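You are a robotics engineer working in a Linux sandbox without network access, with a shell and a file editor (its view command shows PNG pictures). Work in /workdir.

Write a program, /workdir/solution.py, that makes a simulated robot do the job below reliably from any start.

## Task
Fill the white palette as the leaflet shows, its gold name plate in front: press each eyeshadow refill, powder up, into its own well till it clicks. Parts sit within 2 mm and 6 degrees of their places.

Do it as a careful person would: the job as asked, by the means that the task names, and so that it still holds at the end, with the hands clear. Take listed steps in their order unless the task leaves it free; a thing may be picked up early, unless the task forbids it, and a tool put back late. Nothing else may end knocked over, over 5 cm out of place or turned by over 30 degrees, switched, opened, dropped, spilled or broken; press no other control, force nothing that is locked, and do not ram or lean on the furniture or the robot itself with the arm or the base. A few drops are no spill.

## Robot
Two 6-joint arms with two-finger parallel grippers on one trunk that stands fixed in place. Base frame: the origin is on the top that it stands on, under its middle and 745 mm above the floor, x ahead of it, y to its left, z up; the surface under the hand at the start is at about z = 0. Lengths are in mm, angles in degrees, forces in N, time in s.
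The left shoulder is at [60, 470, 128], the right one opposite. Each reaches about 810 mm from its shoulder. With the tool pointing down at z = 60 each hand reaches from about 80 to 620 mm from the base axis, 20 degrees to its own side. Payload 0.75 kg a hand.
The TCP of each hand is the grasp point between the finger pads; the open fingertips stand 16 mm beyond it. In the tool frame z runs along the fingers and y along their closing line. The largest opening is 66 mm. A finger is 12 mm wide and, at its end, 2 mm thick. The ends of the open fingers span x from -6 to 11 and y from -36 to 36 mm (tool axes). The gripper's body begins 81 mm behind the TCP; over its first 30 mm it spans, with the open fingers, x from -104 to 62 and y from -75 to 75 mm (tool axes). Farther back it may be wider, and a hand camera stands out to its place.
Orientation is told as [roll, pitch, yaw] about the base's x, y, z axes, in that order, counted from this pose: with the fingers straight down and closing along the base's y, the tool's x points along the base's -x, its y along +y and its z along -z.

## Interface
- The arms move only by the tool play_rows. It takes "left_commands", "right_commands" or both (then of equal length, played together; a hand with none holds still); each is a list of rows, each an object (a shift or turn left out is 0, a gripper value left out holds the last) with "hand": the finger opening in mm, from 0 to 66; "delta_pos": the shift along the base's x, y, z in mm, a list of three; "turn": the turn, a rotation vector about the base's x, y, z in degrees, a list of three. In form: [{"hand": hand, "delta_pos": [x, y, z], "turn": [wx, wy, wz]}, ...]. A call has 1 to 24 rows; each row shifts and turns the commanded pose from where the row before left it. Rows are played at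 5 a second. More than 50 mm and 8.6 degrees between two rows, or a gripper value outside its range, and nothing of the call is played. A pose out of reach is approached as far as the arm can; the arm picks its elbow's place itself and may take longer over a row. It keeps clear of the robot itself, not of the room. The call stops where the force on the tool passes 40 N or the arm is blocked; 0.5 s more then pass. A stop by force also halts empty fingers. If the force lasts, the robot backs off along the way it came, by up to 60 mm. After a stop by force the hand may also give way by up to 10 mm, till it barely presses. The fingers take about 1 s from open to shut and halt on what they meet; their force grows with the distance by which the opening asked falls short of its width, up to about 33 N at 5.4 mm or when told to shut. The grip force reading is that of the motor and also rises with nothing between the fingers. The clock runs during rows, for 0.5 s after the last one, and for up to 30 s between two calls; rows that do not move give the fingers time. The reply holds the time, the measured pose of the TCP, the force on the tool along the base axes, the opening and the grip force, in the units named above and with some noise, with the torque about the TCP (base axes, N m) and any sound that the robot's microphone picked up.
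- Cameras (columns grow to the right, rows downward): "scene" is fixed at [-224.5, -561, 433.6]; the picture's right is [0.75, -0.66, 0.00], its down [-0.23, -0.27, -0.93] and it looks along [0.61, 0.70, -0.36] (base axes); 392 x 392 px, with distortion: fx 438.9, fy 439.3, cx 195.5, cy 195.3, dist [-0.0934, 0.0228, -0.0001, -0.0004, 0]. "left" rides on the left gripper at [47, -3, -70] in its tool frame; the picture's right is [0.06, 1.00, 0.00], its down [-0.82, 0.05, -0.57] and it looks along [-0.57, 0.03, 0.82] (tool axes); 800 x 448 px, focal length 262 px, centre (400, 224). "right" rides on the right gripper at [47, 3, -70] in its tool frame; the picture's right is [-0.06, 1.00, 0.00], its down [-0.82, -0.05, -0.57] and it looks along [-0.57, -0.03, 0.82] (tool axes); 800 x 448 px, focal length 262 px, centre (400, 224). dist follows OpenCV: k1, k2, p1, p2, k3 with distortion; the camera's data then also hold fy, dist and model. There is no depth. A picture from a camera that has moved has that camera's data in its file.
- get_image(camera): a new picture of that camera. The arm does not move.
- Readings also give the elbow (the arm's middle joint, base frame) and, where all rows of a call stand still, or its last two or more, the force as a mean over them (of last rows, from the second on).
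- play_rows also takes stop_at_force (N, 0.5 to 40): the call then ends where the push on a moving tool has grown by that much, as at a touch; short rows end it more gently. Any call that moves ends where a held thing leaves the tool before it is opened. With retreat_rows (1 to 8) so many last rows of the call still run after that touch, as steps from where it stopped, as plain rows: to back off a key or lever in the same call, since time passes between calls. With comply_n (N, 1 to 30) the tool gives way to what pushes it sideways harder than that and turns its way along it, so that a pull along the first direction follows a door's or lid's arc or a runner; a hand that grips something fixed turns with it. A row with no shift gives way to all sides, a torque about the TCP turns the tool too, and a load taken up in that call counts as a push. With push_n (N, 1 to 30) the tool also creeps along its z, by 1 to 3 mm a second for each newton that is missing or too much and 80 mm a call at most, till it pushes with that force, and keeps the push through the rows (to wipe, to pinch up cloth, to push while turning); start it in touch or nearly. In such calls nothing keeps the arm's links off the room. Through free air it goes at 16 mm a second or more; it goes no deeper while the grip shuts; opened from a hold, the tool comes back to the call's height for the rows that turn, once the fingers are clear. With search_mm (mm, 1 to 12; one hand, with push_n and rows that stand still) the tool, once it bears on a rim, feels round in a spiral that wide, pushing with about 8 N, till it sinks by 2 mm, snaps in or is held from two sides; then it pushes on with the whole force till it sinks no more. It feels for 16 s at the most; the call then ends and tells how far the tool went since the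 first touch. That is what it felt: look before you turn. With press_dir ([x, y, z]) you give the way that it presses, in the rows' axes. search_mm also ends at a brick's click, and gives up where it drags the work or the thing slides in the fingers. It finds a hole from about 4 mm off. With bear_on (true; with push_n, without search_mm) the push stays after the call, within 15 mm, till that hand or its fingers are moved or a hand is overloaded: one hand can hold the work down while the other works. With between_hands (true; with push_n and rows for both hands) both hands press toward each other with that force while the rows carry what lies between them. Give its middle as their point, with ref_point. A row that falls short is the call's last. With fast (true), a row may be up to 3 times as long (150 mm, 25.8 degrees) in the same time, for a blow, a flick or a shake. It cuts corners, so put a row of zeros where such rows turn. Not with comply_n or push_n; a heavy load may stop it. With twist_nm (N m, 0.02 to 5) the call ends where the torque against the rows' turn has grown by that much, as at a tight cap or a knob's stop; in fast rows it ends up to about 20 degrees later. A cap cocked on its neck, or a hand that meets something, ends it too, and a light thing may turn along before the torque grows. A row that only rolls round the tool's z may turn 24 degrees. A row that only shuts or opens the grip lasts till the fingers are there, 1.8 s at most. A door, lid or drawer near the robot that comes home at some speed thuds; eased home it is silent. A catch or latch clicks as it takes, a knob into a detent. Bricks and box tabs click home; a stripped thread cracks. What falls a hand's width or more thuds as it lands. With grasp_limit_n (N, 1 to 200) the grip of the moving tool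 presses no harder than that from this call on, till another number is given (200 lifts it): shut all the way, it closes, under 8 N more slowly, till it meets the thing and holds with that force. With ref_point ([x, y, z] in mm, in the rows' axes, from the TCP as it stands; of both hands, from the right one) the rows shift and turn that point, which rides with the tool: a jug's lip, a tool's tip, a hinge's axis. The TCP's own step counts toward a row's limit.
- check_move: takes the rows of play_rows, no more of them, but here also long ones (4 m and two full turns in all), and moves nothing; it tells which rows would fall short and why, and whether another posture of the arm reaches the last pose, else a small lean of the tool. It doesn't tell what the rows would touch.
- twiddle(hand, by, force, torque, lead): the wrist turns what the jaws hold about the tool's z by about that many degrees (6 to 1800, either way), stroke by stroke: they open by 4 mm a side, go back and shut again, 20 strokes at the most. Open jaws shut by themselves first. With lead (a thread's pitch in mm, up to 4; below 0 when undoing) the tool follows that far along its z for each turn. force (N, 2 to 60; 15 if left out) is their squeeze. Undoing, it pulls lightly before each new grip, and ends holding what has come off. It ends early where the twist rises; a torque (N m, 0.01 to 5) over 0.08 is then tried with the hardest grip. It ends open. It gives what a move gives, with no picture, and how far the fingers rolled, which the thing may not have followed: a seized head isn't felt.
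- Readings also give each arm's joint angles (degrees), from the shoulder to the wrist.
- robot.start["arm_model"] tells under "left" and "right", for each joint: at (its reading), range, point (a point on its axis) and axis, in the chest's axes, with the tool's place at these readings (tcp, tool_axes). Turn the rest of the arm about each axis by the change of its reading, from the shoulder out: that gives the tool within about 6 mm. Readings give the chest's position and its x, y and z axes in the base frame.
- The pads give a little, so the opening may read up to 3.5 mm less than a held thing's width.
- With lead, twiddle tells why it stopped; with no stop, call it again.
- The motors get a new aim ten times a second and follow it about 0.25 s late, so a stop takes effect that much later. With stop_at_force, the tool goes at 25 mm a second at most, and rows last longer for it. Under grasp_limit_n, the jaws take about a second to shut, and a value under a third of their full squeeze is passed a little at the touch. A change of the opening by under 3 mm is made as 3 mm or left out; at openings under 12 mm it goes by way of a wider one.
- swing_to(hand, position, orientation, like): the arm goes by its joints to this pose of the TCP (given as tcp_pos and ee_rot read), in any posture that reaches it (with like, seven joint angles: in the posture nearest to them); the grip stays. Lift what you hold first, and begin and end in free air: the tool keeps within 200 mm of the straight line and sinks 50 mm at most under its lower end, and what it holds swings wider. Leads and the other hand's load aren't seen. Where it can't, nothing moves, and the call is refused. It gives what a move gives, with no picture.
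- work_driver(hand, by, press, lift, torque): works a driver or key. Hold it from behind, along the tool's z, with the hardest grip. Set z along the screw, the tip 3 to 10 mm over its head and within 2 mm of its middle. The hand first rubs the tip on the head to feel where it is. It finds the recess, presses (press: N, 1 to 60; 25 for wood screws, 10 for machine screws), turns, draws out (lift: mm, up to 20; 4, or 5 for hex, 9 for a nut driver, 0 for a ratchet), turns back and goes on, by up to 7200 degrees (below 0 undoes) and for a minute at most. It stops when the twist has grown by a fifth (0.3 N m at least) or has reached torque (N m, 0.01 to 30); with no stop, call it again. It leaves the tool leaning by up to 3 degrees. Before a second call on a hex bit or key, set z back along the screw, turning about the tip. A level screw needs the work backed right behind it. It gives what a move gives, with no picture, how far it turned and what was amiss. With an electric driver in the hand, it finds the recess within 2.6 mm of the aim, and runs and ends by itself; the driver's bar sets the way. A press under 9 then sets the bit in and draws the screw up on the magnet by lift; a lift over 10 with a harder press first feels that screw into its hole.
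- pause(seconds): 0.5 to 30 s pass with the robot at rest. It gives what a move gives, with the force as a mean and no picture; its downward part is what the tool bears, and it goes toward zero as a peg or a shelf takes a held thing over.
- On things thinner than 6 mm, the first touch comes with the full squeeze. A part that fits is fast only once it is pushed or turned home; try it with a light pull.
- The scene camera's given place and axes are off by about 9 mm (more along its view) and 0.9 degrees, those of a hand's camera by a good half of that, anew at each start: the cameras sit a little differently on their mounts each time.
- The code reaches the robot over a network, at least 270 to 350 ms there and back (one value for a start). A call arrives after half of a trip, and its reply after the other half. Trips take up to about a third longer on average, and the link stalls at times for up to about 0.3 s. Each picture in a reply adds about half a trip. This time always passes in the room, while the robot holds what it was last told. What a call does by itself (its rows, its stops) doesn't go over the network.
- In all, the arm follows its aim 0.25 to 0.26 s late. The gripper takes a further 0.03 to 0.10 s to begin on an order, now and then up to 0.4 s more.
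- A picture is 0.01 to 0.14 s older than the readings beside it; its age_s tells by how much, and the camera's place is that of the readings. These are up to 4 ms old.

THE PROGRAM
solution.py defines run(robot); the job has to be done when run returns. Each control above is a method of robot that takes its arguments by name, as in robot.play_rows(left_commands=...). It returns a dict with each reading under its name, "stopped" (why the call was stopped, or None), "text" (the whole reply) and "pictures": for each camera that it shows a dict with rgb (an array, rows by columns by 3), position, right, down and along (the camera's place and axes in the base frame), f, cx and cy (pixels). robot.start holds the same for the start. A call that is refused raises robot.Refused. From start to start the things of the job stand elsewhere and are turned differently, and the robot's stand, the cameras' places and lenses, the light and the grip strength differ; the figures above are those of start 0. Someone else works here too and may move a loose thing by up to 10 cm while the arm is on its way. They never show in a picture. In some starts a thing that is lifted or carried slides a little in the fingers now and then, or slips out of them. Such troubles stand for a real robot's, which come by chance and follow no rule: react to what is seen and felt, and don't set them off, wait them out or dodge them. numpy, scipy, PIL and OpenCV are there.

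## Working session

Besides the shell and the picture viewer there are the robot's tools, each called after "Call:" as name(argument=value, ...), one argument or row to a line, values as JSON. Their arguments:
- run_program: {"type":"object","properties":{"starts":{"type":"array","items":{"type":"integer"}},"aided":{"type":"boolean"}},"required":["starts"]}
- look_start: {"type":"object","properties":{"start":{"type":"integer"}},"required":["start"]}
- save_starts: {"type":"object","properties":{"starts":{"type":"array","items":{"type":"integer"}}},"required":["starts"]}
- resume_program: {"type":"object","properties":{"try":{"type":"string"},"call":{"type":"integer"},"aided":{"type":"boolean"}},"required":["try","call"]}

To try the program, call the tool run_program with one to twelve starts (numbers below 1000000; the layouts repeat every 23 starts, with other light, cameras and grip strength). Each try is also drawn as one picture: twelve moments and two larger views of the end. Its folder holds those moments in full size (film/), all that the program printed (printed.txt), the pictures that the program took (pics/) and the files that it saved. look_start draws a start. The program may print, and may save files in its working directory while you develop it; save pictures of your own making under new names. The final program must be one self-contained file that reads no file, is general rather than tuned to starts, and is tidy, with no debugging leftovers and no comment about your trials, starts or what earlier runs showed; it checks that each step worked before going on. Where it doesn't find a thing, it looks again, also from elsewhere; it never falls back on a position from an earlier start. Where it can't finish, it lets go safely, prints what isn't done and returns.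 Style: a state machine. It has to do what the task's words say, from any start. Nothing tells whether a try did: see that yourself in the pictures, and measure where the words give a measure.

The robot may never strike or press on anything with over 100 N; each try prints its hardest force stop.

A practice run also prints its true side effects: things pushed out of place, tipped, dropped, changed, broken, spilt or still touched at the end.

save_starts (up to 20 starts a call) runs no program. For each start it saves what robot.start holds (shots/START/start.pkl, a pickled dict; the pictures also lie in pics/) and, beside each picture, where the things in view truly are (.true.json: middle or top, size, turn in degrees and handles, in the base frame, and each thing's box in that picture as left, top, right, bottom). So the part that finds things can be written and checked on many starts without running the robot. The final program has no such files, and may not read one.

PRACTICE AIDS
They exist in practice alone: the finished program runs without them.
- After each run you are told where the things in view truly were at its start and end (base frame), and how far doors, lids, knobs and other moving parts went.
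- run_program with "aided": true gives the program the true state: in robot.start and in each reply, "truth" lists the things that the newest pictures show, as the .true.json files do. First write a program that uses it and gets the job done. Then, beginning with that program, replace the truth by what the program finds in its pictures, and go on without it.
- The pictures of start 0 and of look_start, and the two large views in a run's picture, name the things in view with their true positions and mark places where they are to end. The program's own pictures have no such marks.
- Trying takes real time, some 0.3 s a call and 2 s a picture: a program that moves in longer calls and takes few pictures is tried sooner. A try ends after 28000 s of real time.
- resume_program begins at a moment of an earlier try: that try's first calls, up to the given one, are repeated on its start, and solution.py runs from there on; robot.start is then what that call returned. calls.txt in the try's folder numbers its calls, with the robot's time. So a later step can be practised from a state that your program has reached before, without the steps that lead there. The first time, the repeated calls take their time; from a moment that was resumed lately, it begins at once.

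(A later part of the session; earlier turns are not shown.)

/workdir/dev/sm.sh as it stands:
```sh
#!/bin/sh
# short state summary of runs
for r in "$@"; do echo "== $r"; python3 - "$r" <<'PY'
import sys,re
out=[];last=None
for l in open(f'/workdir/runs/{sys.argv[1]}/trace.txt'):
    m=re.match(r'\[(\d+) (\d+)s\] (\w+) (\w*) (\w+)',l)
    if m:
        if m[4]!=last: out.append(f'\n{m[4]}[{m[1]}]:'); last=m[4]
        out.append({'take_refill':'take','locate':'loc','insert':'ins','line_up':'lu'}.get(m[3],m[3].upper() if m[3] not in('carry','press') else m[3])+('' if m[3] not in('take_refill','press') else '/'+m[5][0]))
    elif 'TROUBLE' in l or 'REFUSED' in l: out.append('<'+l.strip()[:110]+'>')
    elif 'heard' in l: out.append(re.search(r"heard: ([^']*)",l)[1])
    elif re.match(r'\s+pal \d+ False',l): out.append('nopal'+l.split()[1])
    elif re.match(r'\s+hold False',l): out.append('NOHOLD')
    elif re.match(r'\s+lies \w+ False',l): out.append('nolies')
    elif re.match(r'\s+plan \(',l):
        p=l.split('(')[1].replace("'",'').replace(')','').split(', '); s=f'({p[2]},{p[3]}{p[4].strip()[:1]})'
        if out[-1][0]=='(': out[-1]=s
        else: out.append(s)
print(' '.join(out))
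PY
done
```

```bash
cd /workdir; cat src/a_base.py src/c_arm.py
```

```text
"""Fills the palette with the eyeshadow refills as its leaflet shows.

Lengths are in mm, angles in degrees, poses are 4 x 4 matrices. A refill's pose is that of the
middle of its powder; the palette's is that of the middle of its top, with y away from the name plate.
"""
import itertools
from collections import Counter
from dataclasses import dataclass

import cv2
import numpy as np
from numpy.linalg import inv, norm
from scipy.ndimage import gaussian_filter1d, maximum_filter
from scipy.spatial.transform import Rotation

BOARD_TOP = 9.0
PALETTE_TOP = 25.0
PALETTE_HALF = np.array([75.0, 83.0])
WELL_HALF = 15.4
PITCH = 46.0
WELLS = [np.array([x * PITCH, y * PITCH + 8, 0]) for y in (1, 0, -1) for x in (1, 0, -1)]  # in the leaflet's order
REFILL_HEIGHT = 13.0
LYING = BOARD_TOP + REFILL_HEIGHT  # the height of the powder of a refill on the board
STANDS_OUT = 6.0  # a seated refill above the palette
POWDER_HALF = 13.18
TIP = np.array([3.2, 0.0, 16.0])  # between the fingertips, in the tool frame
FINGER = np.array([[-2, 0, 16], [8.3, 0, 16], [8.3, 2, 16], [20, 21, -37], [28, 27, -47], [24, 21, -67],
                   [1, 47, -66], [-35, 9, -68], [-20, 5, -45]])  # its outline as the hand's camera sees it
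DOWN = np.diag([-1.0, 1.0, -1.0])  # the tool's axes at zero roll, pitch and yaw
SIDES = np.array([[1.0, 0, 0], [0, 1, 0], [-1, 0, 0], [0, -1, 0]])
CORNERS = SIDES + np.roll(SIDES, 1, 0)


# ---------------------------------------------------------------- geometry

def pose(R=np.eye(3), t=(0, 0, 0)):
    T = np.eye(4)
    T[:3, :3], T[:3, 3] = R, t
    return T


def turn(vector):
    return Rotation.from_rotvec(vector, degrees=True).as_matrix()


def turn_of(R):
    return Rotation.from_matrix(R).as_rotvec(degrees=True)


def yawed(angle):
    return turn([0, 0, angle])


def yaw_of(T):
    return np.degrees(np.arctan2(T[1, 0], T[0, 0]))


def tilt_of(T):
    return np.degrees(np.arccos(min(1.0, T[2, 2])))


def wrap(angle, period=360.0):
    return (angle + period / 2) % period - period / 2


def apply(T, points):
    return np.asarray(points, float) @ T[:3, :3].T + T[:3, 3]


def unit(v):
    return v / np.maximum(norm(v, axis=-1, keepdims=True), 1e-9)


def raised(T, height):
    return pose(t=[0, 0, height]) @ T


def difference(goal, T):
    """The shift and the turn that take T to goal."""
    return np.r_[goal[:3, 3] - T[:3, 3], turn_of(goal[:3, :3] @ T[:3, :3].T)]


def grid(*spans):
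    return np.stack(np.meshgrid(*spans, indexing='ij'), -1).astype(float)


def gap(T, half, points):
    """How far the points lie outside a rectangle at T, seen from above; below 0 inside it."""
    beyond = abs(apply(inv(T), points)[..., :2]) - half
    return norm(np.maximum(beyond, 0), axis=-1) + np.minimum(beyond.max(-1), 0)


def squared_up(T, yaw):
    """The pose of a square thing, counted from the side that comes nearest to that yaw."""
    return T @ pose(yawed(90 * np.round((yaw - yaw_of(T)) / 90)))


# ---------------------------------------------------------------- pictures and edges

def sample(image, uv):
    flat = np.asarray(uv, np.float32).reshape(-1, 2)
    padded = np.concatenate([flat, np.zeros((512 - len(flat) % 512, 2), np.float32)]).reshape(-1, 512, 2)
    out = cv2.remap(image, padded, None, cv2.INTER_LINEAR, borderMode=cv2.BORDER_REPLICATE)
    return out.reshape(-1, *image.shape[2:])[:len(flat)].reshape(*uv.shape[:-1], *image.shape[2:])


def blur(image, sigma):
    return cv2.GaussianBlur(image, (0, 0), sigma)


def grow(mask, by):
    return cv2.dilate(mask, np.ones((2 * by + 1, 2 * by + 1), np.uint8))


def shade(colour, ground):
    """A colour against the neutral ground beside it: two hues and, counting less, the brightness."""
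    r, g, b = np.moveaxis(np.log((colour + 8) / (ground + 8)), -1, 0)
    return np.stack([r - g, 0.7 * (g - b), 0.17 * (r + g + b)], -1)


class View:
    """A hand camera's picture. cam is the camera's pose; hidden marks what the fingers and their load cover."""

    def __init__(self, picture):
        self.image = np.asarray(picture['rgb'], np.float32)
        self.shades = 8 * shade(self.image, 128)
        self.f = picture['f']
        self.centre = np.array([picture['cx'], picture['cy']]) - 0.5
        self.size = np.array(self.image.shape[1::-1])
        axes = np.array([picture['right'], picture['down'], picture['along']]).T
        self.cam = pose(Rotation.from_matrix(axes).as_matrix(), picture['position'])
        self.hidden = np.zeros(self.image.shape[:2], np.uint8)

    def pixel(self, Q):
        return Q[..., :2] / np.maximum(Q[..., 2:], 1.0) * self.f + self.centre

    def project(self, T, points):
        """Where the points of a thing at T (camera frame) show."""
        return self.pixel(apply(T, points))

    def shows(self, uv, hidden):
        return ((uv > 4) & (uv < self.size - 5)).all(-1) & (sample(hidden, uv) == 0)

    def hide_fingers(self, tool, opening):
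        for side in (-1, 1):
            outline = self.project(tool, (FINGER + [0, opening / 2, 0]) * [1, side, 1])
            cv2.fillPoly(self.hidden, [outline.round().astype(np.int32)], 1)

    def hidden_with(self, refills, height=REFILL_HEIGHT):
        """What is hidden once refills at these poses cover their part of the picture, too."""
        mask = self.hidden.copy()
        for T in refills:
            corners = apply(T, grid((-15, 15), (-15, 15), (0, -height)).reshape(-1, 3))
            if corners[:, 2].min() > 1:
                cv2.fillConvexPoly(mask, cv2.convexHull(self.pixel(corners).round().astype(np.int32)), 1)
        return mask

    def from_above(self, image, z, step):
        """The image laid on the level plane at z: its points, its values and where it is seen."""
        points = grid(np.arange(120, 500, step), np.arange(-560, 560, step), [z])[:, :, 0]
        Q = apply(inv(self.cam), points)
        uv = self.pixel(Q)
        return points, sample(image, uv), self.shows(uv, grow(self.hidden, 3)) & (Q[..., 2] > 20)


class Edges:
    """Points on a model's edges, each with the edge's direction and the way out of its face."""

    def __init__(self, points=(), along=(), out=()):
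        self.points, self.along, self.out = (np.array(a, float).reshape(-1, 3) for a in (points, along, out))

    def __len__(self):
        return len(self.points)

    def __getitem__(self, k):
        return Edges(self.points[k], self.along[k], self.out[k])

    def __add__(self, other):
        return Edges(np.r_[self.points, other.points], np.r_[self.along, other.along], np.r_[self.out, other.out])

    def frame(self, view, T):
        """Each point's pixel, with the edge's tangent and outward normal in the picture."""
        uv = view.project(T, self.points)
        t = unit(view.project(T, self.points + 0.1 * self.along) - uv)
        n = np.c_[t[:, 1], -t[:, 0]]
        return uv, t, n * np.sign(np.sum(n * (view.project(T, self.points + 0.1 * self.out) - uv), 1))[:, None]


def line(a, b, out, step):
    a, b = np.array(a, float), np.array(b, float)
    count = int(norm(b - a) / step) + 1
    return Edges(np.linspace(a, b, count), [unit(b - a)] * count, [out] * count)


def rectangle(centre, half, step, trim, sign=1):
    edges, half = Edges(), np.r_[half, 0]
    for d, e in zip(SIDES, np.roll(SIDES, -1, 0)):
        middle, span = centre + d * half, e * (half - trim)
        edges += line(middle - span, middle + span, sign * d, step)
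    return edges


def find_edges(view, image, edges, T, reach, least, first=False):
    """Seeks each edge along its normal: a fall in a grey image, any change in a colour image.

    Takes the strongest one nearby or, with first, the innermost clear one. Returns pixels, normals and success.
    """
    uv, t, n = edges.frame(view, T)
    s = np.arange(-reach - 3, reach + 3.01, 0.5)
    across = uv[:, None] + n[:, None] * s[:, None]
    profile = np.mean([sample(image, across + t[:, None] * k) for k in range(-2, 3)], 0)
    slope = 2 * gaussian_filter1d(profile, 1.4, axis=1, order=1)
    slope = norm(slope, axis=2) if slope.ndim == 3 else -slope
    peaks = slope * ((slope >= np.roll(slope, 1, 1)) & (slope > np.roll(slope, -1, 1)) & (slope > least) & (abs(s) <= reach))
    if first:
        k = (peaks > 0.4 * peaks.max(1, keepdims=True)).argmax(1)
    else:
        k = (peaks * np.exp(-0.5 * (s / reach) ** 2)).argmax(1)
    a, b, c = (slope[np.arange(len(k)), k + d] for d in (-1, 0, 1))
    offset = s[k] + np.clip(0.25 * (a - c) / np.minimum(a - 2 * b + c, -1e-9), -0.5, 0.5)
    return uv + n * offset[:, None], n, peaks.max(1) > 0


def fit_pose(view, T, points, seen, normals, scale, prior, slack):
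    """Robust least squares for a thing's pose in the camera; slack is how far it may lie from prior."""
    hold = 0.25 / np.r_[slack[:3], np.radians(slack[3:])] ** 2
    for _ in range(5):
        Q = apply(T, points)
        miss = np.sum((view.pixel(Q) - seen) * normals, 1)
        d = (np.c_[normals, -np.sum(normals * Q[:, :2], 1) / Q[:, 2]] * view.f / Q[:, 2:]) @ T[:3, :3]
        J = np.c_[d, np.cross(points, d)]
        weight = 1 / (1 + (miss / scale) ** 2) ** 2
        off = inv(prior) @ T
        pull = hold * np.r_[off[:3, 3], np.radians(turn_of(off[:3, :3]))]
        step = -np.linalg.solve(J.T @ (J * weight[:, None]) + np.diag(hold), J.T @ (weight * miss) + pull)
        T = T @ pose(turn(np.degrees(step[3:])), step[:3])
    return T, abs(np.sum((view.project(T, points) - seen) * normals, 1))


# ---------------------------------------------------------------- finding the fingers

def find_fingers(view, nominal, opening):
    """The tool's pose in its camera, from the outline of the open fingertips, and the share of it that fits."""
    edges = Edges()
    for s in (-1, 1):
        y = s * opening / 2
        edges += line([0.3, y, 16], [6.2, y, 16], [0, s, 0], 0.8)
        edges += line([-1.88, y, 14.5], [-4.0, y, 2], [0, s, 0], 1.1)
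        edges += line([8.6, y + s * 1.8, 14.5], [10.9, y + s * 1.8, 8], [-1, 0, 0], 0.8)
    image = view.image.max(2)
    smooth = np.minimum(blur(image, 1.5), np.median(image[:image.shape[0] // 2]))
    shifts = grid(*[np.arange(-25, 25.1, 1.25)] * 3).reshape(-1, 3)
    n = edges[::2].frame(view, nominal)[2]
    uv = view.project(nominal, edges[::2].points + shifts[:, None])
    score = (sample(smooth, uv - 2.5 * n) + sample(smooth, uv - 7 * n) - 2 * sample(smooth, uv + 2.5 * n)).mean(1)
    T = nominal @ pose(t=shifts[score.argmax()])
    for reach in (4, 3, 2):
        seen, n, ok = find_edges(view, image, edges, T, reach, 1.5)
        T, miss = fit_pose(view, T, edges.points[ok], seen[ok], n[ok], 0.8, nominal, [20, 20, 20, 0.5, 0.1, 0.5])
    return T, np.sum(miss < 0.8) / len(edges)


# ---------------------------------------------------------------- the arms

TRAVEL_HEIGHT = 60.0  # of the fingertips


class Trouble(Exception):
    """A step did not go as it should."""


def hand_at(point, heading=0.0, lean=0.0):
    """The tool's pose with its fingertips at the point, leaning toward its camera's side."""
    R = yawed(heading) @ turn([0, -lean, 0]) @ DOWN
    return pose(R, np.asarray(point, float) - R @ TIP)


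def heading_of(hand):
    return yaw_of(hand @ pose(DOWN))


def at_least(hand, height):
    """The hand's pose, raised as far as it takes to have the fingertips at that height."""
    return raised(hand, max(0.0, height - apply(hand, TIP)[2]))


def eased(path):
    """The same path with steps that grow shorter toward its end, so that the arm does not swing past it."""
    left = np.cumsum(np.minimum(1, 0.2 * np.arange(len(path) + 4)))
    left = left[:np.searchsorted(left, len(path) - 1 - 1e-6) + 1]
    at = (len(path) - 1) * (1 - left[::-1] / left[-1])
    return np.transpose([np.interp(at, np.arange(len(path)), joint) for joint in path.T])


class Kinematics:
    JOINTS = [0, 1, 3, 4, 5, 6]  # the third of the seven readings is fixed

    def __init__(self, start, side):
        model = {key: np.array(value) for key, value in start['arm_model'][side].items()}
        chest = pose(np.array(start['chest axes']).T, start['chest position'])
        self.at = model['at'][self.JOINTS]
        self.limits = model['range'][self.JOINTS]
        self.points = apply(chest, model['point'][self.JOINTS])
        self.axes = unit(model['axis'][self.JOINTS]) @ chest[:3, :3].T
        self.tool = chest @ pose(Rotation.from_matrix(model['tool_axes'].T).as_matrix(), model['tcp'])

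    def forward(self, q):
        """The tool's pose and its Jacobian."""
        T, axes, points = np.eye(4), [], []
        for axis, point, R in zip(self.axes, self.points, turn(self.axes * (q - self.at)[:, None])):
            axes.append(T[:3, :3] @ axis)
            points.append(apply(T, point))
            T = T @ pose(R, point - R @ point)
        T = T @ self.tool
        return T, np.vstack([np.radians(np.cross(axes, T[:3, 3] - points)).T, np.transpose(axes)])

    def inverse(self, goal, q):
        """The joint angles near q that reach the goal, or None."""
        q = np.array(q, float)
        for _ in range(20):
            T, J = self.forward(q)
            error = difference(goal, T)
            if abs(error).max() < 2e-3:
                return q
            step = np.linalg.solve(J.T @ J + 1e-4 * np.eye(6), J.T @ error)
            q += step * min(1, 20 / abs(step).max())
        return None


class Arm:
    """One arm with its camera. Poses in and out are true ones: the readings as corrected by what the camera saw.

    Friction lets each joint trail its aim, so every move aims that far beyond its goal.
    """
    LOAD_FRICTION, SAG = 0.0022, 0.0031  # of the shoulder, for each mm of reach

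    def __init__(self, robot, side, sounds):
        self.robot, self.side, self.sounds = robot, side, sounds
        self.sign = 1 if side == 'left' else -1
        self.model = Kinematics(robot.start, side)
        self.shoulder = self.model.points[1]
        self.twist, self.shift = np.eye(3), np.zeros(3)
        self.friction = np.array([0.18, 0.2, 0.42, 0.18, 0.24, 0.22])
        self.take(robot.start)
        self.reset_aim()
        self.shut = False
        self.nominal = inv(View(robot.start['pictures'][side]).cam) @ self.read
        self.tool, self.tool_fit = self.nominal, 0.0  # the tool in its camera, and how well the fingers showed it

    # ---- readings and pictures

    def take(self, reply):
        read = {key[len(self.side) + 1:]: value for key, value in reply.items() if key.startswith(self.side)}
        self.read = pose(Rotation.from_euler('xyz', read['ee_rot'], degrees=True).as_matrix() @ DOWN, read['tcp_pos'])
        angles = np.array(read['joint angles'])[Kinematics.JOINTS]
        self.q = self.model.inverse(self.read, angles)
        if self.q is None:
            self.q = angles
        self.opening = read['opening']
        self.listen(reply)

    def listen(self, reply):
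        self.sounds += [text for text in reply.get('text', '').splitlines() if text.startswith('heard')]

    def corrected(self, read):
        return pose(self.twist @ read[:3, :3], read[:3, 3] + self.shift)

    def as_read(self, T):
        return pose(self.twist.T @ T[:3, :3], T[:3, 3] - self.shift)

    @property
    def now(self):
        return self.corrected(self.read)

    def look(self):
        reply = self.robot.get_image(camera=self.side)
        self.listen(reply)
        return self.view_of(reply)

    def view_of(self, reply):
        view = View(reply['pictures'][self.side])
        if self.tool_fit < 0.8 and self.opening > 60:
            self.tool, self.tool_fit = max(find_fingers(view, self.nominal, self.opening),
                                           (self.tool, self.tool_fit), key=lambda fit: fit[1])
        view.hide_fingers(self.tool, self.opening)
        return self.place(view)

    def place(self, view):
        view.cam = self.now @ inv(self.tool)
        return view

    def level(self, view, palette):
        """Corrects tilt and height by the palette (camera frame), which lies flat. Returns its pose."""
        self.twist = turn(np.degrees(np.cross((view.cam @ palette)[:3, 2], [0, 0, 1]))) @ self.twist
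        self.shift[2] += PALETTE_TOP - (self.place(view).cam @ palette)[2, 3]
        return self.place(view).cam @ palette

    # ---- reach

    def bearing(self, T):
        """The direction from the shoulder to the pose."""
        x, y, _ = T[:3, 3] - self.shoulder
        return np.degrees(np.arctan2(y, x))

    def roll(self, hand):
        return wrap(heading_of(hand) - self.bearing(hand))

    def solve(self, goal, q):
        """The joint angles for a pose that is within reach, or None."""
        q = self.model.inverse(self.as_read(goal), q)
        if q is None or q[2] < 8 or (q < self.model.limits[:, 0] + 3).any() or (q > self.model.limits[:, 1] - 3).any():
            return None
        return q

    def strain(self, *goals):
        """How awkward the worst of the poses is; infinite for a nearly straight arm or a wound-up wrist."""
        worst = 0.0
        for goal in goals:
            seed = [-self.sign * self.bearing(goal), 30, 50, 0, 100, self.sign * self.roll(goal)]
            q = self.solve(goal, seed) if abs(seed[5]) < 140 else None
            if q is None or q[2] < 26:
                return np.inf
            worst = max(worst, max(0, 48 - q[2]) / 15 + (q[5] / 110) ** 2)
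        return worst

    def path(self, goals, step):
        """The joint angles on the way through the goals. The way arcs round the shoulder, so it stays within reach."""
        T, path = self.now, [self.q]
        for goal in goals:
            swing = self.bearing(goal) - self.bearing(T)
            spin = swing + self.roll(goal) - self.roll(T)
            rest = turn_of(yawed(-spin) @ goal[:3, :3] @ T[:3, :3].T)
            a, b = T[:3, 3] - self.shoulder, yawed(-swing) @ (goal[:3, 3] - self.shoulder)
            count = 1 + int(max(norm(goal[:3, 3] - T[:3, 3]) / step, (abs(spin) / 1.5 + norm(rest)) / min(3.8, step / 2)))
            for part in np.arange(1, count + 1) / count:
                point = self.shoulder + yawed(swing * part) @ (a + (b - a) * part)
                path.append(self.solve(pose(yawed(spin * part) @ turn(rest * part) @ T[:3, :3], point), path[-1]))
                if path[-1] is None:
                    raise Trouble(f'the {self.side} arm cannot reach {goal[:3, 3].round()}')
            T = goal

    # ---- moves

    def aim_for(self, q, ways=0):
        """What the joints must aim at to be at q while each turns that way (from -1 to 1)."""
        load = np.eye(6)[1] * norm((self.model.forward(q)[0][:3, 3] - self.shoulder)[:2])
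        return q + ways * (self.friction + self.LOAD_FRICTION * load) - self.SAG * load

    def reset_aim(self):
        self.aim, self.moves = self.aim_for(self.q), 0

    def learn(self, start, ways):
        """Where the joints came to rest tells what they aim at and how much friction they have."""
        slid = (self.q - start) * ways > 0.15
        stuck = np.clip(self.aim, self.aim_for(self.q, -1), self.aim_for(self.q, 1))
        surprise = np.where(slid, self.aim_for(self.q, ways), stuck) - self.aim
        self.moves += 1
        self.aim = self.aim + surprise * max(0.3, 1 / self.moves)
        self.friction -= 0.05 * slid * ways * np.clip(surprise, -0.6, 0.6)

    def play(self, rows):
        for k in range(0, len(rows), 24):
            try:
                reply = self.robot.play_rows(**{self.side + '_commands': rows[k:k + 24]})
            except self.robot.Refused as refusal:
                self.reset_aim()
                raise Trouble(f'a move was refused: {refusal}')
            self.take(reply)
            if reply['stopped'] or 'now the measured one' in reply['text']:
                self.reset_aim()
                raise Trouble(f"the {self.side} arm stopped: {reply['stopped'] or 'it fell short'}")

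    def rows_to(self, aims):
        """The rows that lead the joints' aims through these, each within a row's limits."""
        poses, rows = [self.model.forward(aim)[0] for aim in (self.aim, *aims)], []
        for a, b in zip(poses, poses[1:]):
            step = difference(b, a)
            count = 1 + int(max(norm(step[:3]) / 45, norm(step[3:]) / 8))
            rows += [{'delta_pos': (step[:3] / count).tolist(), 'turn': (step[3:] / count).tolist()}] * count
        return rows

    def move(self, *goals, step=22.0, opening=None, down=False):
        """Moves through the goals. With down, the hand is meant to bear on something and the shoulder keeps leaning."""
        path = self.path(goals, step)
        ways = np.clip(np.diff(path, axis=0) / 0.15, -1, 1)
        if down:
            ways[:, 1] = 1
        aims = np.array([self.aim_for(q, way) for q, way in zip(path, np.r_[ways[:1], ways])])
        if step > 3:
            aims = eased(aims)
        rows = self.rows_to(aims)
        if opening is not None:
            rows[0], self.shut = {**rows[0], 'hand': float(opening)}, False
        self.aim = aims[-1]
        self.play(rows)
        if not down:
            self.learn(path[0], ways[-1])

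    def lower_to(self, goal, step, above, below):
        """Comes down to the goal, and again if it ends more than that above or below it."""
        self.move(goal, step=step)
        for _ in range(2):
            height = self.now[2, 3] - goal[2, 3]
            if height < -below:
                self.move(raised(goal, 10), step=step)
            if not -below <= height <= above:
                self.move(goal, step=step)

    def grip(self, opening):
        self.shut = opening == 0
        self.play([{'hand': float(opening)}, {}, {}])

    def rise(self, height=TRAVEL_HEIGHT):
        """Lifts the fingertips to that height; a stretched arm draws back as it does."""
        lift = height - apply(self.now, TIP)[2]
        if lift > 8:
            goal = raised(self.now, lift)
            q = self.solve(goal, self.q)
            if q is None or q[2] < 20:
                goal[:3, 3] += 0.6 * lift * unit((self.shoulder - goal[:3, 3]) * [1, 1, 0])
            self.move(goal, step=10)

    def travel(self, goal, opening=None):
        """Goes to the goal above all that lies on the board."""
        way = [goal]
        if norm(difference(goal, self.now)[[0, 1, 5]]) > 25:
            self.rise()
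            way = [at_least(goal, TRAVEL_HEIGHT)] + way * int(apply(goal, TIP)[2] < TRAVEL_HEIGHT)
        self.move(*way, step=28, opening=opening)

    def park(self):
        """Goes up and out to its own side."""
        goal = hand_at(self.shoulder * [1, 1, 0] + [240, -20 * self.sign, 170])
        if norm(goal[:3, 3] - self.now[:3, 3]) > 60:
            self.travel(goal)
```

```bash
cd /workdir; cat src/b_see.py; cat dev/inj_drop.py; cat dev/spy.py
```

```text
# ---------------------------------------------------------------- colours and the leaflet

PLATE = grid(np.arange(-50, 51, 5), (-73, -66), [0]).reshape(-1, 3)


def unlikeness(seen, wanted):
    """Under 1 where two shades may be the same powder."""
    play = 0.11 + 0.15 * norm(wanted[..., :2], axis=-1)
    return np.hypot(norm((seen - wanted)[..., :2], axis=-1) / play, (seen - wanted)[..., 2] / 0.25)


def is_gold(tint):
    return tint[1] > 0.2 and 0 < tint[0] < tint[1]


def printed_squares(view):
    """The middles of the small, solid patches that are darker than what is around them."""
    dark = blur(view.image.min(2), 0.6)
    ink = dark < 0.7 * cv2.morphologyEx(dark, cv2.MORPH_CLOSE, np.ones((31, 31), np.uint8))
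    ink = cv2.morphologyEx(ink.astype(np.uint8), cv2.MORPH_OPEN, np.ones((5, 5), np.uint8))
    _, _, stats, middles = cv2.connectedComponentsWithStats(ink, connectivity=4)
    width, height, area = stats[:, 2:].T
    return middles[(area > 50) & (area < 1000) & (area > 0.45 * np.maximum(width, height) ** 2)]


def read_leaflet(view):
    """The shade for each well, from the leaflet's picture of the full palette, or None."""
    wells = np.array(WELLS)[:, :2]
    patch = grid(*[np.arange(-6, 7, 3)] * 2).reshape(-1, 2)
    between = grid((-23, 23), (31, -15)).reshape(-1, 1, 2) + patch / 3
    squares = printed_squares(view)
    best, clearest = None, 0.15
    for middle in squares:
        for x, y in itertools.permutations(sorted(squares - middle, key=norm)[1:7], 2):
            if x[1] * y[0] - x[0] * y[1] < 0.8 * norm(x) * norm(y) or not 0.6 < norm(x) / norm(y) < 1.7:
                continue
            misses = norm((middle + (wells - wells[4]) / PITCH @ [x, y])[:, None] - squares, axis=2)
            hit = misses.min(1) < 0.25 * norm(x)
            H = cv2.findHomography(wells[hit], squares[misses.argmin(1)[hit]])[0] if hit.sum() >= 7 else None
            if H is None:
                continue
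            uv = [cv2.perspectiveTransform(points, H) for points in (wells[:, None] + patch, between, PLATE[None, :, :2])]
            if not all(view.shows(points, view.hidden).all() for points in uv):
                continue
            colours, paper, plate = (np.median(sample(view.image, points), 1) for points in uv)
            shades = shade(colours, paper.mean(0))
            apart = np.sort(norm(shades[:, None] - shades, axis=2), 1)[:, 1].min()
            if is_gold(shade(plate[0], paper.mean(0))) and apart > clearest:
                best, clearest = shades, apart
    return best


# ---------------------------------------------------------------- finding the palette

OUTLINE = rectangle(np.zeros(3), PALETTE_HALF, 4, 12)
PLATE_RIM = rectangle(np.array([0, -69.5, 0.1]), (60, 7.5), 3, 2, -1)
CLOSE, ROUGH = [10, 10, 3, 1, 1, 5], [30, 30, 20, 5, 5, 10]  # the slack of a fit, by how good its guess is


def well_rims(wells):
    return sum((rectangle(WELLS[k], (WELL_HALF, WELL_HALF), 2.5, 2.5, -1) for k in wells), Edges())


def fit_palette(view, T, filled, empty, reaches, slack):
    """Refines the palette's pose in the camera.

    Returns it, how many more edge points fit than miss, and the share that fits in the worse of its two directions.
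    """
    prior, grey = T, view.image.min(2)
    white = OUTLINE + well_rims(empty)
    facing = np.sum((inv(T)[:3, 3] - OUTLINE.points) * OUTLINE.out, 1) > 0
    white.points[:len(OUTLINE), 2] -= facing * (PALETTE_TOP - BOARD_TOP)  # a side that faces the camera ends at its foot
    tinted = sum((rectangle(WELLS[k] + [0, 0, STANDS_OUT], (POWDER_HALF, POWDER_HALF), 4, 3) for k in filled), PLATE_RIM)
    edges = white + tinted
    closeness = np.clip(120 / inv(T)[2, 3], 1, 1.6)
    for reach in np.round(closeness * np.array(reaches)):
        hidden = view.hidden_with([T @ pose(t=WELLS[k] + [0, 0, STANDS_OUT + 1]) for k in filled], STANDS_OUT + 1)
        found = find_edges(view, grey, white, T, reach, 1.5), find_edges(view, view.shades, tinted, T, reach, 0.12, True)
        seen, n, ok = (np.concatenate(a) for a in zip(*found))
        visible = np.r_[view.shows(view.project(T, white.points), grow(hidden, 4)),
                        view.shows(view.project(T, tinted.points), grow(view.hidden, 4))] & (apply(T, edges.points)[:, 2] > 20)
        ok &= visible
        T, miss = fit_pose(view, T, edges.points[ok], seen[ok], n[ok], max(0.7, reach / 2.5), prior, slack)
    good = np.zeros(len(edges), bool)
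    good[ok] = miss < np.maximum(1.0, 0.4 * view.f / apply(T, edges.points[ok])[:, 2])
    ways = abs(edges.out[:, :2]).T > 0.5
    return T, 2 * good.sum() - visible.sum(), min(good[way].sum() / max(30, visible[way].sum()) for way in ways)


def palette_guesses(view, near=None, higher=0.0, step=2.0):
    """The likeliest poses of the palette, near a given one or anywhere, by its edges in the view from above."""
    points, flat, seen = view.from_above(np.log(view.image.min(2) + 20), PALETTE_TOP + higher, step)
    slope = np.dstack(np.gradient(blur(flat, 1.0)))
    slope = blur(slope * seen[..., None] / (norm(slope, axis=2, keepdims=True) + 0.04), 1.0)
    edges = OUTLINE + OUTLINE + PLATE_RIM + well_rims(range(len(WELLS)))
    half = int(115 / step)
    slope = cv2.copyMakeBorder(slope, half, half, half, half, cv2.BORDER_CONSTANT)
    allowed = True if near is None else norm((points - near[:3, 3])[..., :2], axis=2) < 30
    found = []
    for yaw in np.arange(0, 360, 6) if near is None else yaw_of(near) + np.arange(-9, 10, 3):
        R = yawed(yaw)
        template = np.zeros((2 * half + 1, 2 * half + 1, 2), np.float32)
        cells = ((edges.points @ R.T)[:, :2] / step).round().astype(int) + half
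        np.add.at(template, tuple(cells.T), -(edges.out @ R.T)[:, :2])
        score = cv2.matchTemplate(slope, template, cv2.TM_CCORR) * allowed
        found.append((score.max(), pose(R, points[np.unravel_index(score.argmax(), score.shape)])))
    scores = np.array([score for score, _ in found])
    best = np.flatnonzero(scores == maximum_filter(scores, 7, mode='wrap'))
    return [found[k][1] for k in sorted(best, key=lambda k: -scores[k])[:6]]


def shows_plate(view, T):
    """Whether the name plate is in view, and gold, where a palette at T has it."""
    plate, white = (view.project(T, PLATE * [1, y, 1] + [0, shift, 0]) for y, shift in ((1, 0), (0, -58)))
    seen = view.shows(plate, view.hidden)
    return seen.sum() >= 10 and is_gold(shade(*(np.median(sample(view.image, uv[seen]), 0) for uv in (plate, white))))


def find_palette(view, filled, empty, guess=None):
    """The palette's pose in the camera, or None. Seeks it at the guess (base frame), near it, then everywhere."""
    def plausible(T):
        turned_as_before = guess is not None and abs(wrap(yaw_of(view.cam @ T) - yaw_of(guess))) < 35
        return tilt_of(view.cam @ T) < 10 and (turned_as_before or shows_plate(view, T))

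    def best_of(fits):
        """The rows of wells look alike, so the best fit also has to beat those that lie one row aside."""
        best = max((fit for fit in fits if plausible(fit[0])), key=lambda fit: fit[1], default=(None, 0, 0))
        if best[1] <= 0:
            return best
        aside = [fit_palette(view, best[0] @ pose(t=PITCH * d), filled, empty, (3, 2), CLOSE) for d in SIDES]
        better = [fit for fit in aside if fit[1] > best[1] and plausible(fit[0])]
        return best_of(better) if better else best

    found, searches = [], [(None, [0])]
    if guess is not None:
        found.append(fit_palette(view, inv(view.cam) @ guess, filled, empty, (10, 7, 5, 3, 2), CLOSE))
        T, score, share = best_of(found)
        if score > 70 and share > 0.8:
            return T
        searches = [(guess, [0, 5, -5]), (guess, [10, -10, 15, -15])] + searches
    for near, heights in searches:
        for G in itertools.chain(*(palette_guesses(view, near, higher) for higher in heights)):
            found.append(fit_palette(view, inv(view.cam) @ G, filled, empty, (8, 6, 4, 3, 2, 2), ROUGH))
        T, score, share = best_of(found)
        if score > 95 and share > 0.8:
            break
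    return T if score > 95 and share > 0.66 else None


# ---------------------------------------------------------------- finding the refills

FLAT = [5, 5, 0.3, 0.2, 0.2, 5]  # the slack of a fit where the refill lies flat
BY_SIZE = [5, 5, 2, 0.2, 0.2, 5]  # the same, where its size is to tell its distance
ANYHOW = [5, 5, 3, 4, 4, 5]


def refill_edges(T):
    """The powder's outline, and the body's outline as the camera sees it from where it is."""
    eye, body = inv(T)[:3, 3], Edges()
    for d, e in zip(SIDES, np.roll(SIDES, -1, 0)):
        if eye @ d > 24:
            foot = 14.75 * d - [0, 0, 12.5]
            body += line(foot - 12.5 * e, foot + 12.5 * e, d, 1.2)
        if (eye @ d > 15) != (eye @ e > 15):
            corner = 14.8 * (d + e)
            body += line(corner - [0, 0, 3.5], corner - [0, 0, 11.5], e if eye @ d > 15 else d, 1.0)
    return rectangle(np.zeros(3), (POWDER_HALF, POWDER_HALF), 1.2, 1.5), body


def search_refill(view, guesses, radius):
    """Slides each guess (camera frame) in its own plane to where a plain square shows best. The best come first."""
    scale = view.f / guesses[0][2, 3]
    gx, gy = (cv2.Sobel(blur(view.shades, 0.8), -1, *d) / 8 for d in ((1, 0), (0, 1)))
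    tensor = blur(np.dstack([(gx * gx).sum(2), (gx * gy).sum(2), (gy * gy).sum(2)]), max(0.6, 0.4 * scale))
    span = np.arange(-radius, radius + 0.1, 0.75)
    shifts = grid(span, span, [0]).reshape(-1, 3)
    rim = rectangle(np.zeros(3), (13.7, 13.7), 4, 2)
    inner = rim.points * (1 - max(2.5, 5 / scale) / 13.7)
    found = []
    for T in guesses:
        n = rim.frame(view, T)[2]
        across = np.c_[n[:, 0] ** 2, 2 * n[:, 0] * n[:, 1], n[:, 1] ** 2]
        edge, plain = (abs((sample(tensor, view.project(T, P + shifts[:, None])) * across).sum(2)) ** 0.25
                       for P in (rim.points, inner))
        sides = (edge - plain).reshape(len(shifts), 4, -1).mean(2)
        score = sides.mean(1) + sides.min(1)
        found.append((score.max(), T @ pose(t=shifts[score.argmax()])))
    return sorted(found, key=lambda f: -f[0])


def fit_refill(view, T, slack, whole):
    """Refines a refill's pose in the camera, by its powder or its whole outline. Also tells how much of the powder fits."""
    prior = T
    for k, reach in enumerate(np.maximum(2, np.round(np.array([4.5, 3, 2.5, 2, 1.6]) * view.f / T[2, 3]) / 2)):
        powder, body = refill_edges(T)
        parts = [(powder, True)] + [(body, False)] * (whole and k > 0 and len(body) > 0)
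        points = np.vstack([edges.points for edges, _ in parts])
        found = [find_edges(view, view.shades, edges, T, reach, 0.12, first) for edges, first in parts]
        seen, n, ok = (np.concatenate(a) for a in zip(*found))
        T, miss = fit_pose(view, T, points[ok], seen[ok], n[ok], max(0.8, reach / 2.5), prior, slack)
    good = np.zeros(len(points))
    good[ok] = miss < max(1.0, 0.5 * view.f / T[2, 3])
    return T, good[:len(powder)].mean()


def measure_refill(view, guesses, radius, slack, whole=True):
    """The pose of the refill near the guesses (all in the base frame), and how clearly it shows."""
    found = search_refill(view, [inv(view.cam) @ G for G in guesses], radius)[:max(3, len(guesses) // 3)][:6]
    fits = [fit_refill(view, T, slack, whole) for _, T in found]
    return max(((view.cam @ T, share * search_refill(view, [T], 1.5)[0][0]) for T, share in fits), key=lambda fit: fit[1])


class Hold:
    """How a refill's rim looked when the fingers shut on it. Later pictures tell by that how it has slid."""
    RIM = rectangle(np.zeros(3), (13.7, 13.7), 2.5, 2)
    ACROSS = RIM.points[:, None] + RIM.out[:, None] * np.arange(-1.8, 1.9, 0.45)[:, None]
    SHIFTS = grid(np.arange(-7, 7.1, 0.5), [0], np.arange(-7.5, 3.1, 0.75)).reshape(-1, 3)

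    def __init__(self, view, T):
        self.first = self.latest = T  # in the camera frame
        self.pattern = self.profiles(view, T, self.ACROSS)

    @staticmethod
    def profiles(view, T, points):
        hues = blur(view.shades, 0.8) * np.float32([1, 1, 0.3])  # in these, shadows hardly show
        change = np.diff(sample(hues, view.project(T, points)), axis=-2)
        return change / (norm(change, axis=(-2, -1), keepdims=True) + 0.08)

    def likeness(self, view, T, shifts):
        return (self.profiles(view, T, self.ACROSS + shifts[:, None, None]) * self.pattern).sum((2, 3)).mean(1)

    def follow(self, view):
        """The refill's pose in the camera now, or None if it does not show."""
        found = [(self.likeness(view, self.latest, np.zeros((1, 3)))[0] + 0.06, self.latest)]
        for pitch in range(-21, 22, 3):
            T = self.first @ pose(turn([0, pitch, 0]))
            likeness = self.likeness(view, T, self.SHIFTS)
            found.append((likeness.max(), T @ pose(t=self.SHIFTS[likeness.argmax()])))
        likeness, T = max(found, key=lambda f: f[0])
        if likeness < 0.3:
            return None
        self.latest = T
        return T


def turned_a_little(T):
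    return [T @ pose(yawed(angle), [0, 0, z]) for angle in (0, -3, 3, -7, 7) for z in (0, -3, 3)]


def powder_colours(view, T):
    return sample(view.image, view.project(inv(view.cam) @ T, grid(*[np.arange(-9, 10, 3)] * 2, [0]).reshape(-1, 3)))


@dataclass
class Sighting:
    """A refill as it was seen. flat tells that it lies flat on the board."""
    pose: np.ndarray
    shade: np.ndarray
    clearness: float
    flat: bool


class Overview:
    """A picture laid on the plane of the refills' powder, in which they stand out from the board by their shade."""
    CLEAR = 0.33

    def __init__(self, view, palette):
        self.view, self.palette = view, palette
        self.points, self.flat, self.seen = view.from_above(view.image, LYING, 2.0)
        self.seen &= norm(self.points - view.cam[:3, 3], axis=2) < min(420, 2 * view.cam[2, 3] - 30)
        self.bare = self.seen & (gap(palette, PALETTE_HALF, self.points) > 8)

    def ground(self, point):
        """The board's colour around the point."""
        near = np.argsort(norm(self.points[self.bare] - point, axis=1))[:2500]
        return np.median(self.flat[self.bare][near], 0)

    def tint(self, T):
        """The shade of a powder at T."""
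        return shade(np.median(powder_colours(self.view, T), 0), self.ground(T[:3, 3]))

    def patches(self):
        """The middles of the patches that are as large as a refill and tinted or black."""
        if self.bare.sum() < 500:
            return []
        shades = shade(blur(self.flat, 1.0), self.ground(self.points[self.seen].mean(0)))
        standing_out = np.maximum(norm(shades[..., :2], axis=2), -0.4 * shades[..., 2]) * self.seen
        standing_out = blur(cv2.erode(standing_out, np.ones((9, 9), np.uint8)), 1.5)
        peaks = (standing_out == maximum_filter(standing_out, 15)) & (standing_out > 0.07)
        return self.points[peaks][np.argsort(-standing_out[peaks])[:14]]

    def toward(self, point, z):
        """Where the camera's ray through the point is at that height."""
        eye = self.view.cam[:3, 3]
        return eye + (point - eye) * (eye[2] - z) / (eye[2] - point[2])

    def sighting(self, point, flat):
        """The refill that the camera sees toward the point, flat on the board or higher up and maybe tilted, or None."""
        heights = (LYING, LYING - 6) if flat else (26, 32, 38)
        tilts = [np.zeros(3)] + ([] if flat else [*(15 * SIDES), *(32 * SIDES)])
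        guesses = [pose(yawed(yaw) @ turn(tilt), self.toward(point, z))
                   for z in heights for tilt in tilts for yaw in range(0, 90, 6)]
        T, clearness = measure_refill(self.view, guesses, 9, BY_SIZE if flat else ANYHOW, whole=flat)
        shades = shade(powder_colours(self.view, T), self.ground(point))
        tint = np.median(shades, 0)
        even = np.percentile(norm(shades - tint, axis=1), 80) < 0.1 + 0.1 * norm(tint)
        in_view = self.view.shows(self.view.project(inv(self.view.cam) @ T, 15 * CORNERS), self.view.hidden).all()
        if clearness < self.CLEAR or not even or not in_view or (norm(tint[:2]) < 0.09 and tint[2] > -0.25):
            return None
        if flat:  # neither its size in the picture nor the arm's reading tells the distance well
            T[:3, 3] = self.toward(T[:3, 3], (T[2, 3] + LYING) / 2)
        return Sighting(T, tint, clearness, flat)

    def on_board(self):
        """The refills that lie flat on the board."""
        found = [self.sighting(point, True) for point in self.patches() if gap(self.palette, PALETTE_HALF, point) > 5]
        return [s for s in found if s and gap(self.palette, PALETTE_HALF, apply(s.pose, 13 * CORNERS)).min() > 0]

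    def astray(self, wanted):
        """The refills of that shade that lie in a well, on the palette or against something."""
        found = [self.sighting(point, False) for point in self.patches() if unlikeness(self.tint(pose(t=point)), wanted) < 1.3]
        return [s for s in found if s]

def inject(job, spy):
    rng = np.random.default_rng(int(abs(spy.start['left_tcp_pos'][0]) * 10))
    plan = {8: 'near', **{int(k): w for k, w in zip(rng.permutation(8)[:2], ['near', 'travel'])}}
    old = Arm.play
    def play(self, rows):
        import sys
        stack = []
        f = sys._getframe(1)
        while f: stack.append(f.f_code.co_name); f = f.f_back
        w = plan.get(job.k)
        if job.held is not None and w and 'move' in stack:
            hit = w == 'rise' and 'take_refill' in stack or w == 'travel' and 'carry' in stack and 'travel' in stack or w == 'near' and 'line_up' in stack
            if hit:
                del plan[job.k]
                m = max(1, int(len(rows) * rng.uniform(0.25, 0.9)))
                old(self, rows[:m]); old(self, [{'hand': 36.0}, {}]); old(self, [{'hand': 0.0}, {}])
                note('   TROUBLE injected drop', w, apply(self.now, TIP))
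                self.reset_aim()
                raise Trouble('the held thing left the tool')
        return old(self, rows)
    Arm.play = play


# ================= practice only: logging =================
import pickle, time, traceback
np.set_printoptions(precision=1, suppress=True, linewidth=200)
NAMES = 'gold pink cream purple red orange black brown teal'.split()
LOG = open('trace.txt', 'w')
REPLIES = []
TRUTH = {}
def note(*a):
    print(*a, file=LOG, flush=True)
class Spy:
    def __init__(s, r):
        s.r = r; s.start = r.start; s.Refused = r.Refused; s.n = 0; s.t = 0; s.hook = None
        s.keep(r.start); pickle.dump(r.start, open('start.pkl', 'wb'))
    def keep(s, rep):
        for t in rep.get('truth', []): TRUTH[t['name']] = t
    def __getattr__(s, n):
        def f(**k):
            if s.hook: k = s.hook(n, k) or k
            try: rep = getattr(s.r, n)(**k)
            except s.Refused as e:
                note('   REFUSED', e); raise
            s.n += 1; s.t = rep.get('t', s.t)
            REPLIES.append((n, k, {**rep, 'pictures': {c: {a: b for a, b in p.items() if a != 'rgb'} for c, p in rep.get('pictures', {}).items()}}))
            heard = [l for l in rep['text'].splitlines() if l.startswith('heard')]
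            if heard or rep.get('stopped'): note('   call', s.n, n, heard, rep.get('stopped'))
            if n == 'get_image': s.keep(rep)
            return rep
        return f
def _wrap(name, after):
    old = getattr(Job, name)
    def f(self, *a, **k):
        r = old(self, *a, **k); after(self, r, *a); return r
    f.__name__ = name; setattr(Job, name, f)
def _state(name):
    old = getattr(Job, name)
    def f(self):
        note(f'[{self.robot.n} {self.robot.t:.0f}s] {name}', NAMES[self.k] if self.k is not None else '', self.arm.side)
        try: return old(self)
        except Trouble as e:
            note('   TROUBLE', e); raise
    f.__name__ = name; setattr(Job, name, f)
for _n in 'begin survey turn_palette locate take_refill set_down carry seek_palette line_up insert press recover inspect finish'.split():
    if hasattr(Job, _n): _state(_n)
def _tr(self):
    t = TRUTH.get(NAMES[self.k] + ' eyeshadow refill') if self.k is not None else None
    return t and (t['centre'], t['yaw'], t['tilt'])
def _pal(self, r, v):
    t = TRUTH.get('white refill palette')
    note('     pal', self.robot.n, r and (self.palette[:2, 3], round(yaw_of(self.palette), 1), turn_of(self.arm.twist)[:2], round(self.arm.shift[2], 1)), 'true', t and (t['centre'], t['yaw']))
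_wrap('see_palette', _pal)
_wrap('take_stock', lambda self, r, v: note('     stock', {NAMES[k]: tuple(s.pose[:3 - s.flat, 3].round().astype(int).tolist()) for k, s in self.loose.items()}, 'true', _tr(self)))
_wrap('plan', lambda self, p, a: note('     plan', p and (p.arm.side, round(yaw_of(p.refill)), p.lean, p.opening, 'relay' * int(p.relay))))
_wrap('lies_in_well', lambda self, r, v, k: note('     lies', NAMES[k], r, _tr(self)))
def _hold(self, r, v):
    X = inv(squared_up(self.well(self.k), yaw_of(self.arm.now @ self.held))) @ self.arm.now @ self.held
    note('     hold', r, difference(self.held, inv(grasp(np.eye(4), self.pick.lean))), 'at', X[:3, 3], turn_of(X[:3, :3]), 'z', np.sort(apply(X, 15 * CORNERS - [0, 0, 13])[:, 2])[:3], self.arm.opening)
_wrap('check_hold', _hold)
def run(robot):
    spy = Spy(robot); t0 = time.process_time()
    try:
        job = Job(spy)
        if 'inject' in globals(): inject(job, spy)
        job.run()
        print('calls', spy.n, 't', round(spy.t), 'cpu', round(time.process_time() - t0))
    except Exception:
        note(traceback.format_exc()); raise
    finally:
        pickle.dump(REPLIES, open('replies.pkl', 'wb'))
```

```bash
cd /workdir/dev; sh sm.sh 032_start596 032_start599 032_start600 032_start603 032_start612 | cut -c1-900
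```

```text
== 032_start596

[0]: BEGIN nopal0 nopal0 SURVEY 
gold[8]: loc (0,44) take/r carry lu <TROUBLE injected drop near [ 344.8 -148.1   62. ]> <TROUBLE the held thing left the tool> RECOVER SURVEY nolies nolies loc (24,44r) nolies SURVEY nolies nolies nolies nolies nolies nolies nolies nolies nolies nolies nolies nolies nolies nolies nopal72 nopal75 SURVEY nolies nolies nolies nolies nolies nolies nolies nolies nolies nolies nolies nolies nolies nolies nopal118 nopal121 
pink[121]: loc (12,44) nopal124 (12,44) take/r carry lu ins press/r snap 
cream[146]: loc (12,44) nopal148 (12,44) take/r carry lu ins press/r snap 
purple[169]: loc (0,44) take/r carry lu ins press/r snap 
red[192]: loc (24,44) nopal194 (24,44) take/r carry lu ins press/r snap 
orange[232]: loc (12,44) take/l carry lu ins press/l snap 
black[256]: loc (24,44) nopal260 (24,44) take/r carry lu ins press/r snap 
brown[281]: loc (0,44) take/r carry <TROUBLE injected drop travel [ 285.1 -123.1   70.8]> <TROUBLE the held thing left the tool> RECOVER SURVEY nolies loc (0,44r) nolies (0,44r) take/r SET_DOWN nopal308 loc (0,44) take/r carry lu ins press/r snap 
teal[338]: loc (12,44) take/l carry lu <TROUBLE injected drop near [265.2 -27.1  55. ]> <TROUBLE the held thing left the tool> RECOVER SURVEY nolies loc (0,44r) nolies (0,44r) take/l SET_DOWN loc (0,44) take/r carry lu ins press/r snap 
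[396]: INSPECT nolies FINISH
== 032_start599

[0]: BEGIN nopal0 nopal0 SURVEY TURN_PALETTE 
gold[21]: loc (24,44) nopal23 (12,44) take/l carry lu ins press/l snap 
pink[44]: loc (0,44) take/l carry lu ins press/l snap 
cream[67]: loc (0,44r) take/r <TROUBLE the refill is not where it was> RECOVER SURVEY loc (0,44r) nopal77 (0,44r) take/r SET_DOWN loc (12,44) nopal93 (12,44) take/l carry lu <TROUBLE injected drop near [327.1 116.4  59.2]> <TROUBLE the held thing left the tool> RECOVER SURVEY nolies loc (0,44r) nolies (0,44r) take/l SET_DOWN loc (12,44) nopal126 (12,44) take/l carry lu ins press/l snap 
purple[147]: loc (12,44) take/r carry lu ins press/r snap 
red[171]: loc (0,44) nopal174 (0,44) take/l carry lu ins press/l snap 
orange[195]: loc (0,44) nopal197 (0,44) take/l carry lu ins press/l snap 
black[218]: loc (0,44) take/l carry <TROUBLE the left arm stopped: stopped in row 18 (left hand): the held thing left the tool; the commanded pose > RECOVER SURVEY nolies loc (0,44r) nolies (0,44r) take/l SET_DOWN nopal242 loc (12,44) nopal248 (12,44) take/l carry lu ins press/l snap 
brown[269]: loc (12,44) take/r carry <TROUBLE injected drop travel [287.2   4.9  65.8]> <TROUBLE the held thing left the tool> RECOVER SURVEY nolies nolies nolies nolies nolies nolies nolies nolies nolies nolies nolies nolies nolies nolies nopal324 nopal327 SURVEY nolies nolies nolies nolies nolies nolies nolies nolies nolies nolies nolies loc (0,44r) nolies (12,44r) take/r <TROUBLE the fingers missed the refill> RECOVER SURVEY nolies nolies nolies nolies nolies nolies nolies nolies nolies nolies nolies loc (12,44r) nolies SURVEY nolies nolies nolies nolies nolies nolies nolies nolies nolies nolies nolies nolies nolies nolies nopal445 nopal448 
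teal[448]: loc (0,44) take/l carry lu <TROUBLE injected drop near [242.1 111.9  64.2]> <TROUBLE the held thing left the tool> RECOVER SURVEY nolies nolies nolies nolies nolies nolies nolies nolies nolies nolies nolies nolies nolies nolies nopal506 nopal509 SURVEY nolies nolies nolies nolies nolies nolies nolies nolies nolies nolies nolies nolies nolies nolies nopal552 nopal555 
[555]: INSPECT nolies FINISH
== 032_start600

[0]: BEGIN SURVEY 
gold[6]: loc (0,44) take/r carry lu ins press/r snap 
pink[30]: loc (0,44) nopal32 (12,44) take/r carry lu ins press/r snap 
cream[53]: loc (12,44) nopal55 (12,44) take/r carry lu ins press/r snap 
purple[77]: loc (0,44) take/r carry lu ins press/r snap 
red[100]: loc (24,44) nopal102 (24,44) take/r carry lu ins press/r snap 
orange[123]: loc (12,44) take/l carry <TROUBLE injected drop travel [328.3  44.2  67. ]> <TROUBLE the held thing left the tool> RECOVER SURVEY loc (12,44) nopal142 (12,44) take/r carry lu ins press/r snap 
black[164]: loc (24,44) nopal166 (24,44) take/r carry lu <TROUBLE injected drop near [ 265.3 -123.3   54.9]> <TROUBLE the held thing left the tool> RECOVER SURVEY nolies loc (0,44r) nolies (0,44r) take/r SET_DOWN nopal192 loc (0,44) nopal198 (0,44) take/r carry lu ins press/r snap 
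brown[219]: loc (0,44) take/r carry lu ins press/r snap 
teal[242]: loc (12,44) take/l carry lu <TROUBLE injected drop near [256.  -14.8  65. ]> <TROUBLE the held thing left the tool> RECOVER SURVEY nolies nolies nolies nolies nolies nolies nolies nolies nolies nolies nolies nolies nolies nolies nopal301 nopal304 SURVEY nolies nolies nolies nolies nolies nolies nolies nolies nolies nolies nolies nolies nolies nolies nopal347 nopal350 
[350]: INSPECT nolies FINISH
== 032_start603

[0]: BEGIN nopal0 nopal0 SURVEY 
gold[8]: loc (0,44) take/r carry <TROUBLE injected drop travel [ 324.1 -111.2   70.5]> <TROUBLE the held thing left the tool> RECOVER SURVEY nolies nolies nolies nolies nolies nolies nolies nolies nolies nolies nolies nolies nolies nolies nopal63 nopal66 SURVEY nopal68 nolies nolies nolies nolies nolies nolies nolies nolies nolies nolies nolies nopal103 nopal106 
pink[106]: loc (24,44) nopal110 (12,44) take/r carry lu <TROUBLE injected drop near [344.5 -47.1  65.2]> <TROUBLE the held thing left the tool> RECOVER SURVEY nolies loc (12,44r) nolies (12,44r) take/r SET_DOWN nopal141 loc (12,44) nopal147 (12,44) take/r carry lu ins press/r snap 
cream[168]: loc (12,44) nopal170 (12,44) take/r carry lu ins press/r snap 
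purple[191]: loc (0,44) take/r carry lu ins press/r snap 
red[214]: loc (12,44) take/l carry lu ins press/l snap 
orange[238]: loc (12,44) nopal240 (12,44) take/l carry lu ins press/l snap 
black[261]: loc (24,44) take/l carry lu ins press/l snap 
brown[285]: loc (0,44) take/r carry lu ins press/r snap 
teal[309]: loc (0,44) take/l carry lu <TROUBLE injected drop near [261.8  24.8  66.5]> <TROUBLE the held thing left the tool> RECOVER SURVEY nolies nolies loc (0,44) take/l carry lu ins carry lu ins carry lu ins carry SET_DOWN loc (0,44) take/l carry lu ins press/l snap 
[395]: INSPECT FINISH
== 032_start612

[0]: BEGIN nopal0 nopal0 SURVEY 
gold[9]: loc (12,44) nopal11 (12,44) take/l carry lu ins press/l snap 
pink[35]: loc (0,44) take/l carry lu <TROUBLE injected drop near [344.   71.1  61.4]> <TROUBLE the held thing left the tool> RECOVER SURVEY nolies loc (0,44r) nolies (0,44r) take/l SET_DOWN nopal63 loc (0,44) nopal69 (0,44) take/l carry lu ins press/l snap 
cream[90]: loc (0,44r) nopal93 (0,44r) take/r SET_DOWN loc (12,44) nopal109 (0,44) take/l carry lu ins press/l snap 
purple[130]: loc (12,44) take/r carry <TROUBLE injected drop travel [283.  -51.5  68.2]> <TROUBLE the held thing left the tool> RECOVER SURVEY loc (12,44) take/r carry lu ins press/r snap 
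red[169]: loc (0,44) take/l carry lu ins press/l snap 
orange[193]: loc (0,44) nopal195 (0,44) take/l carry lu ins press/l snap 
black[216]: loc (0,44) take/l carry lu ins press/l snap 
brown[240]: loc (12,44) take/r carry lu ins press/r snap 
teal[264]: loc (0,44) nopal267 (0,44) take/l carry <TROUBLE the left arm stopped: stopped in row 22 (left hand): the held thing left the tool; the commanded pose > RECOVER SURVEY nolies nolies nolies nolies nolies nolies nolies nolies nolies nolies nolies nolies nolies nolies nopal319 nopal322 SURVEY nolies nolies nolies nolies nolies nolies nolies nolies nolies nolies nolies nolies nolies nolies nopal365 nopal368 
[368]: INSPECT nolies FINISH
```

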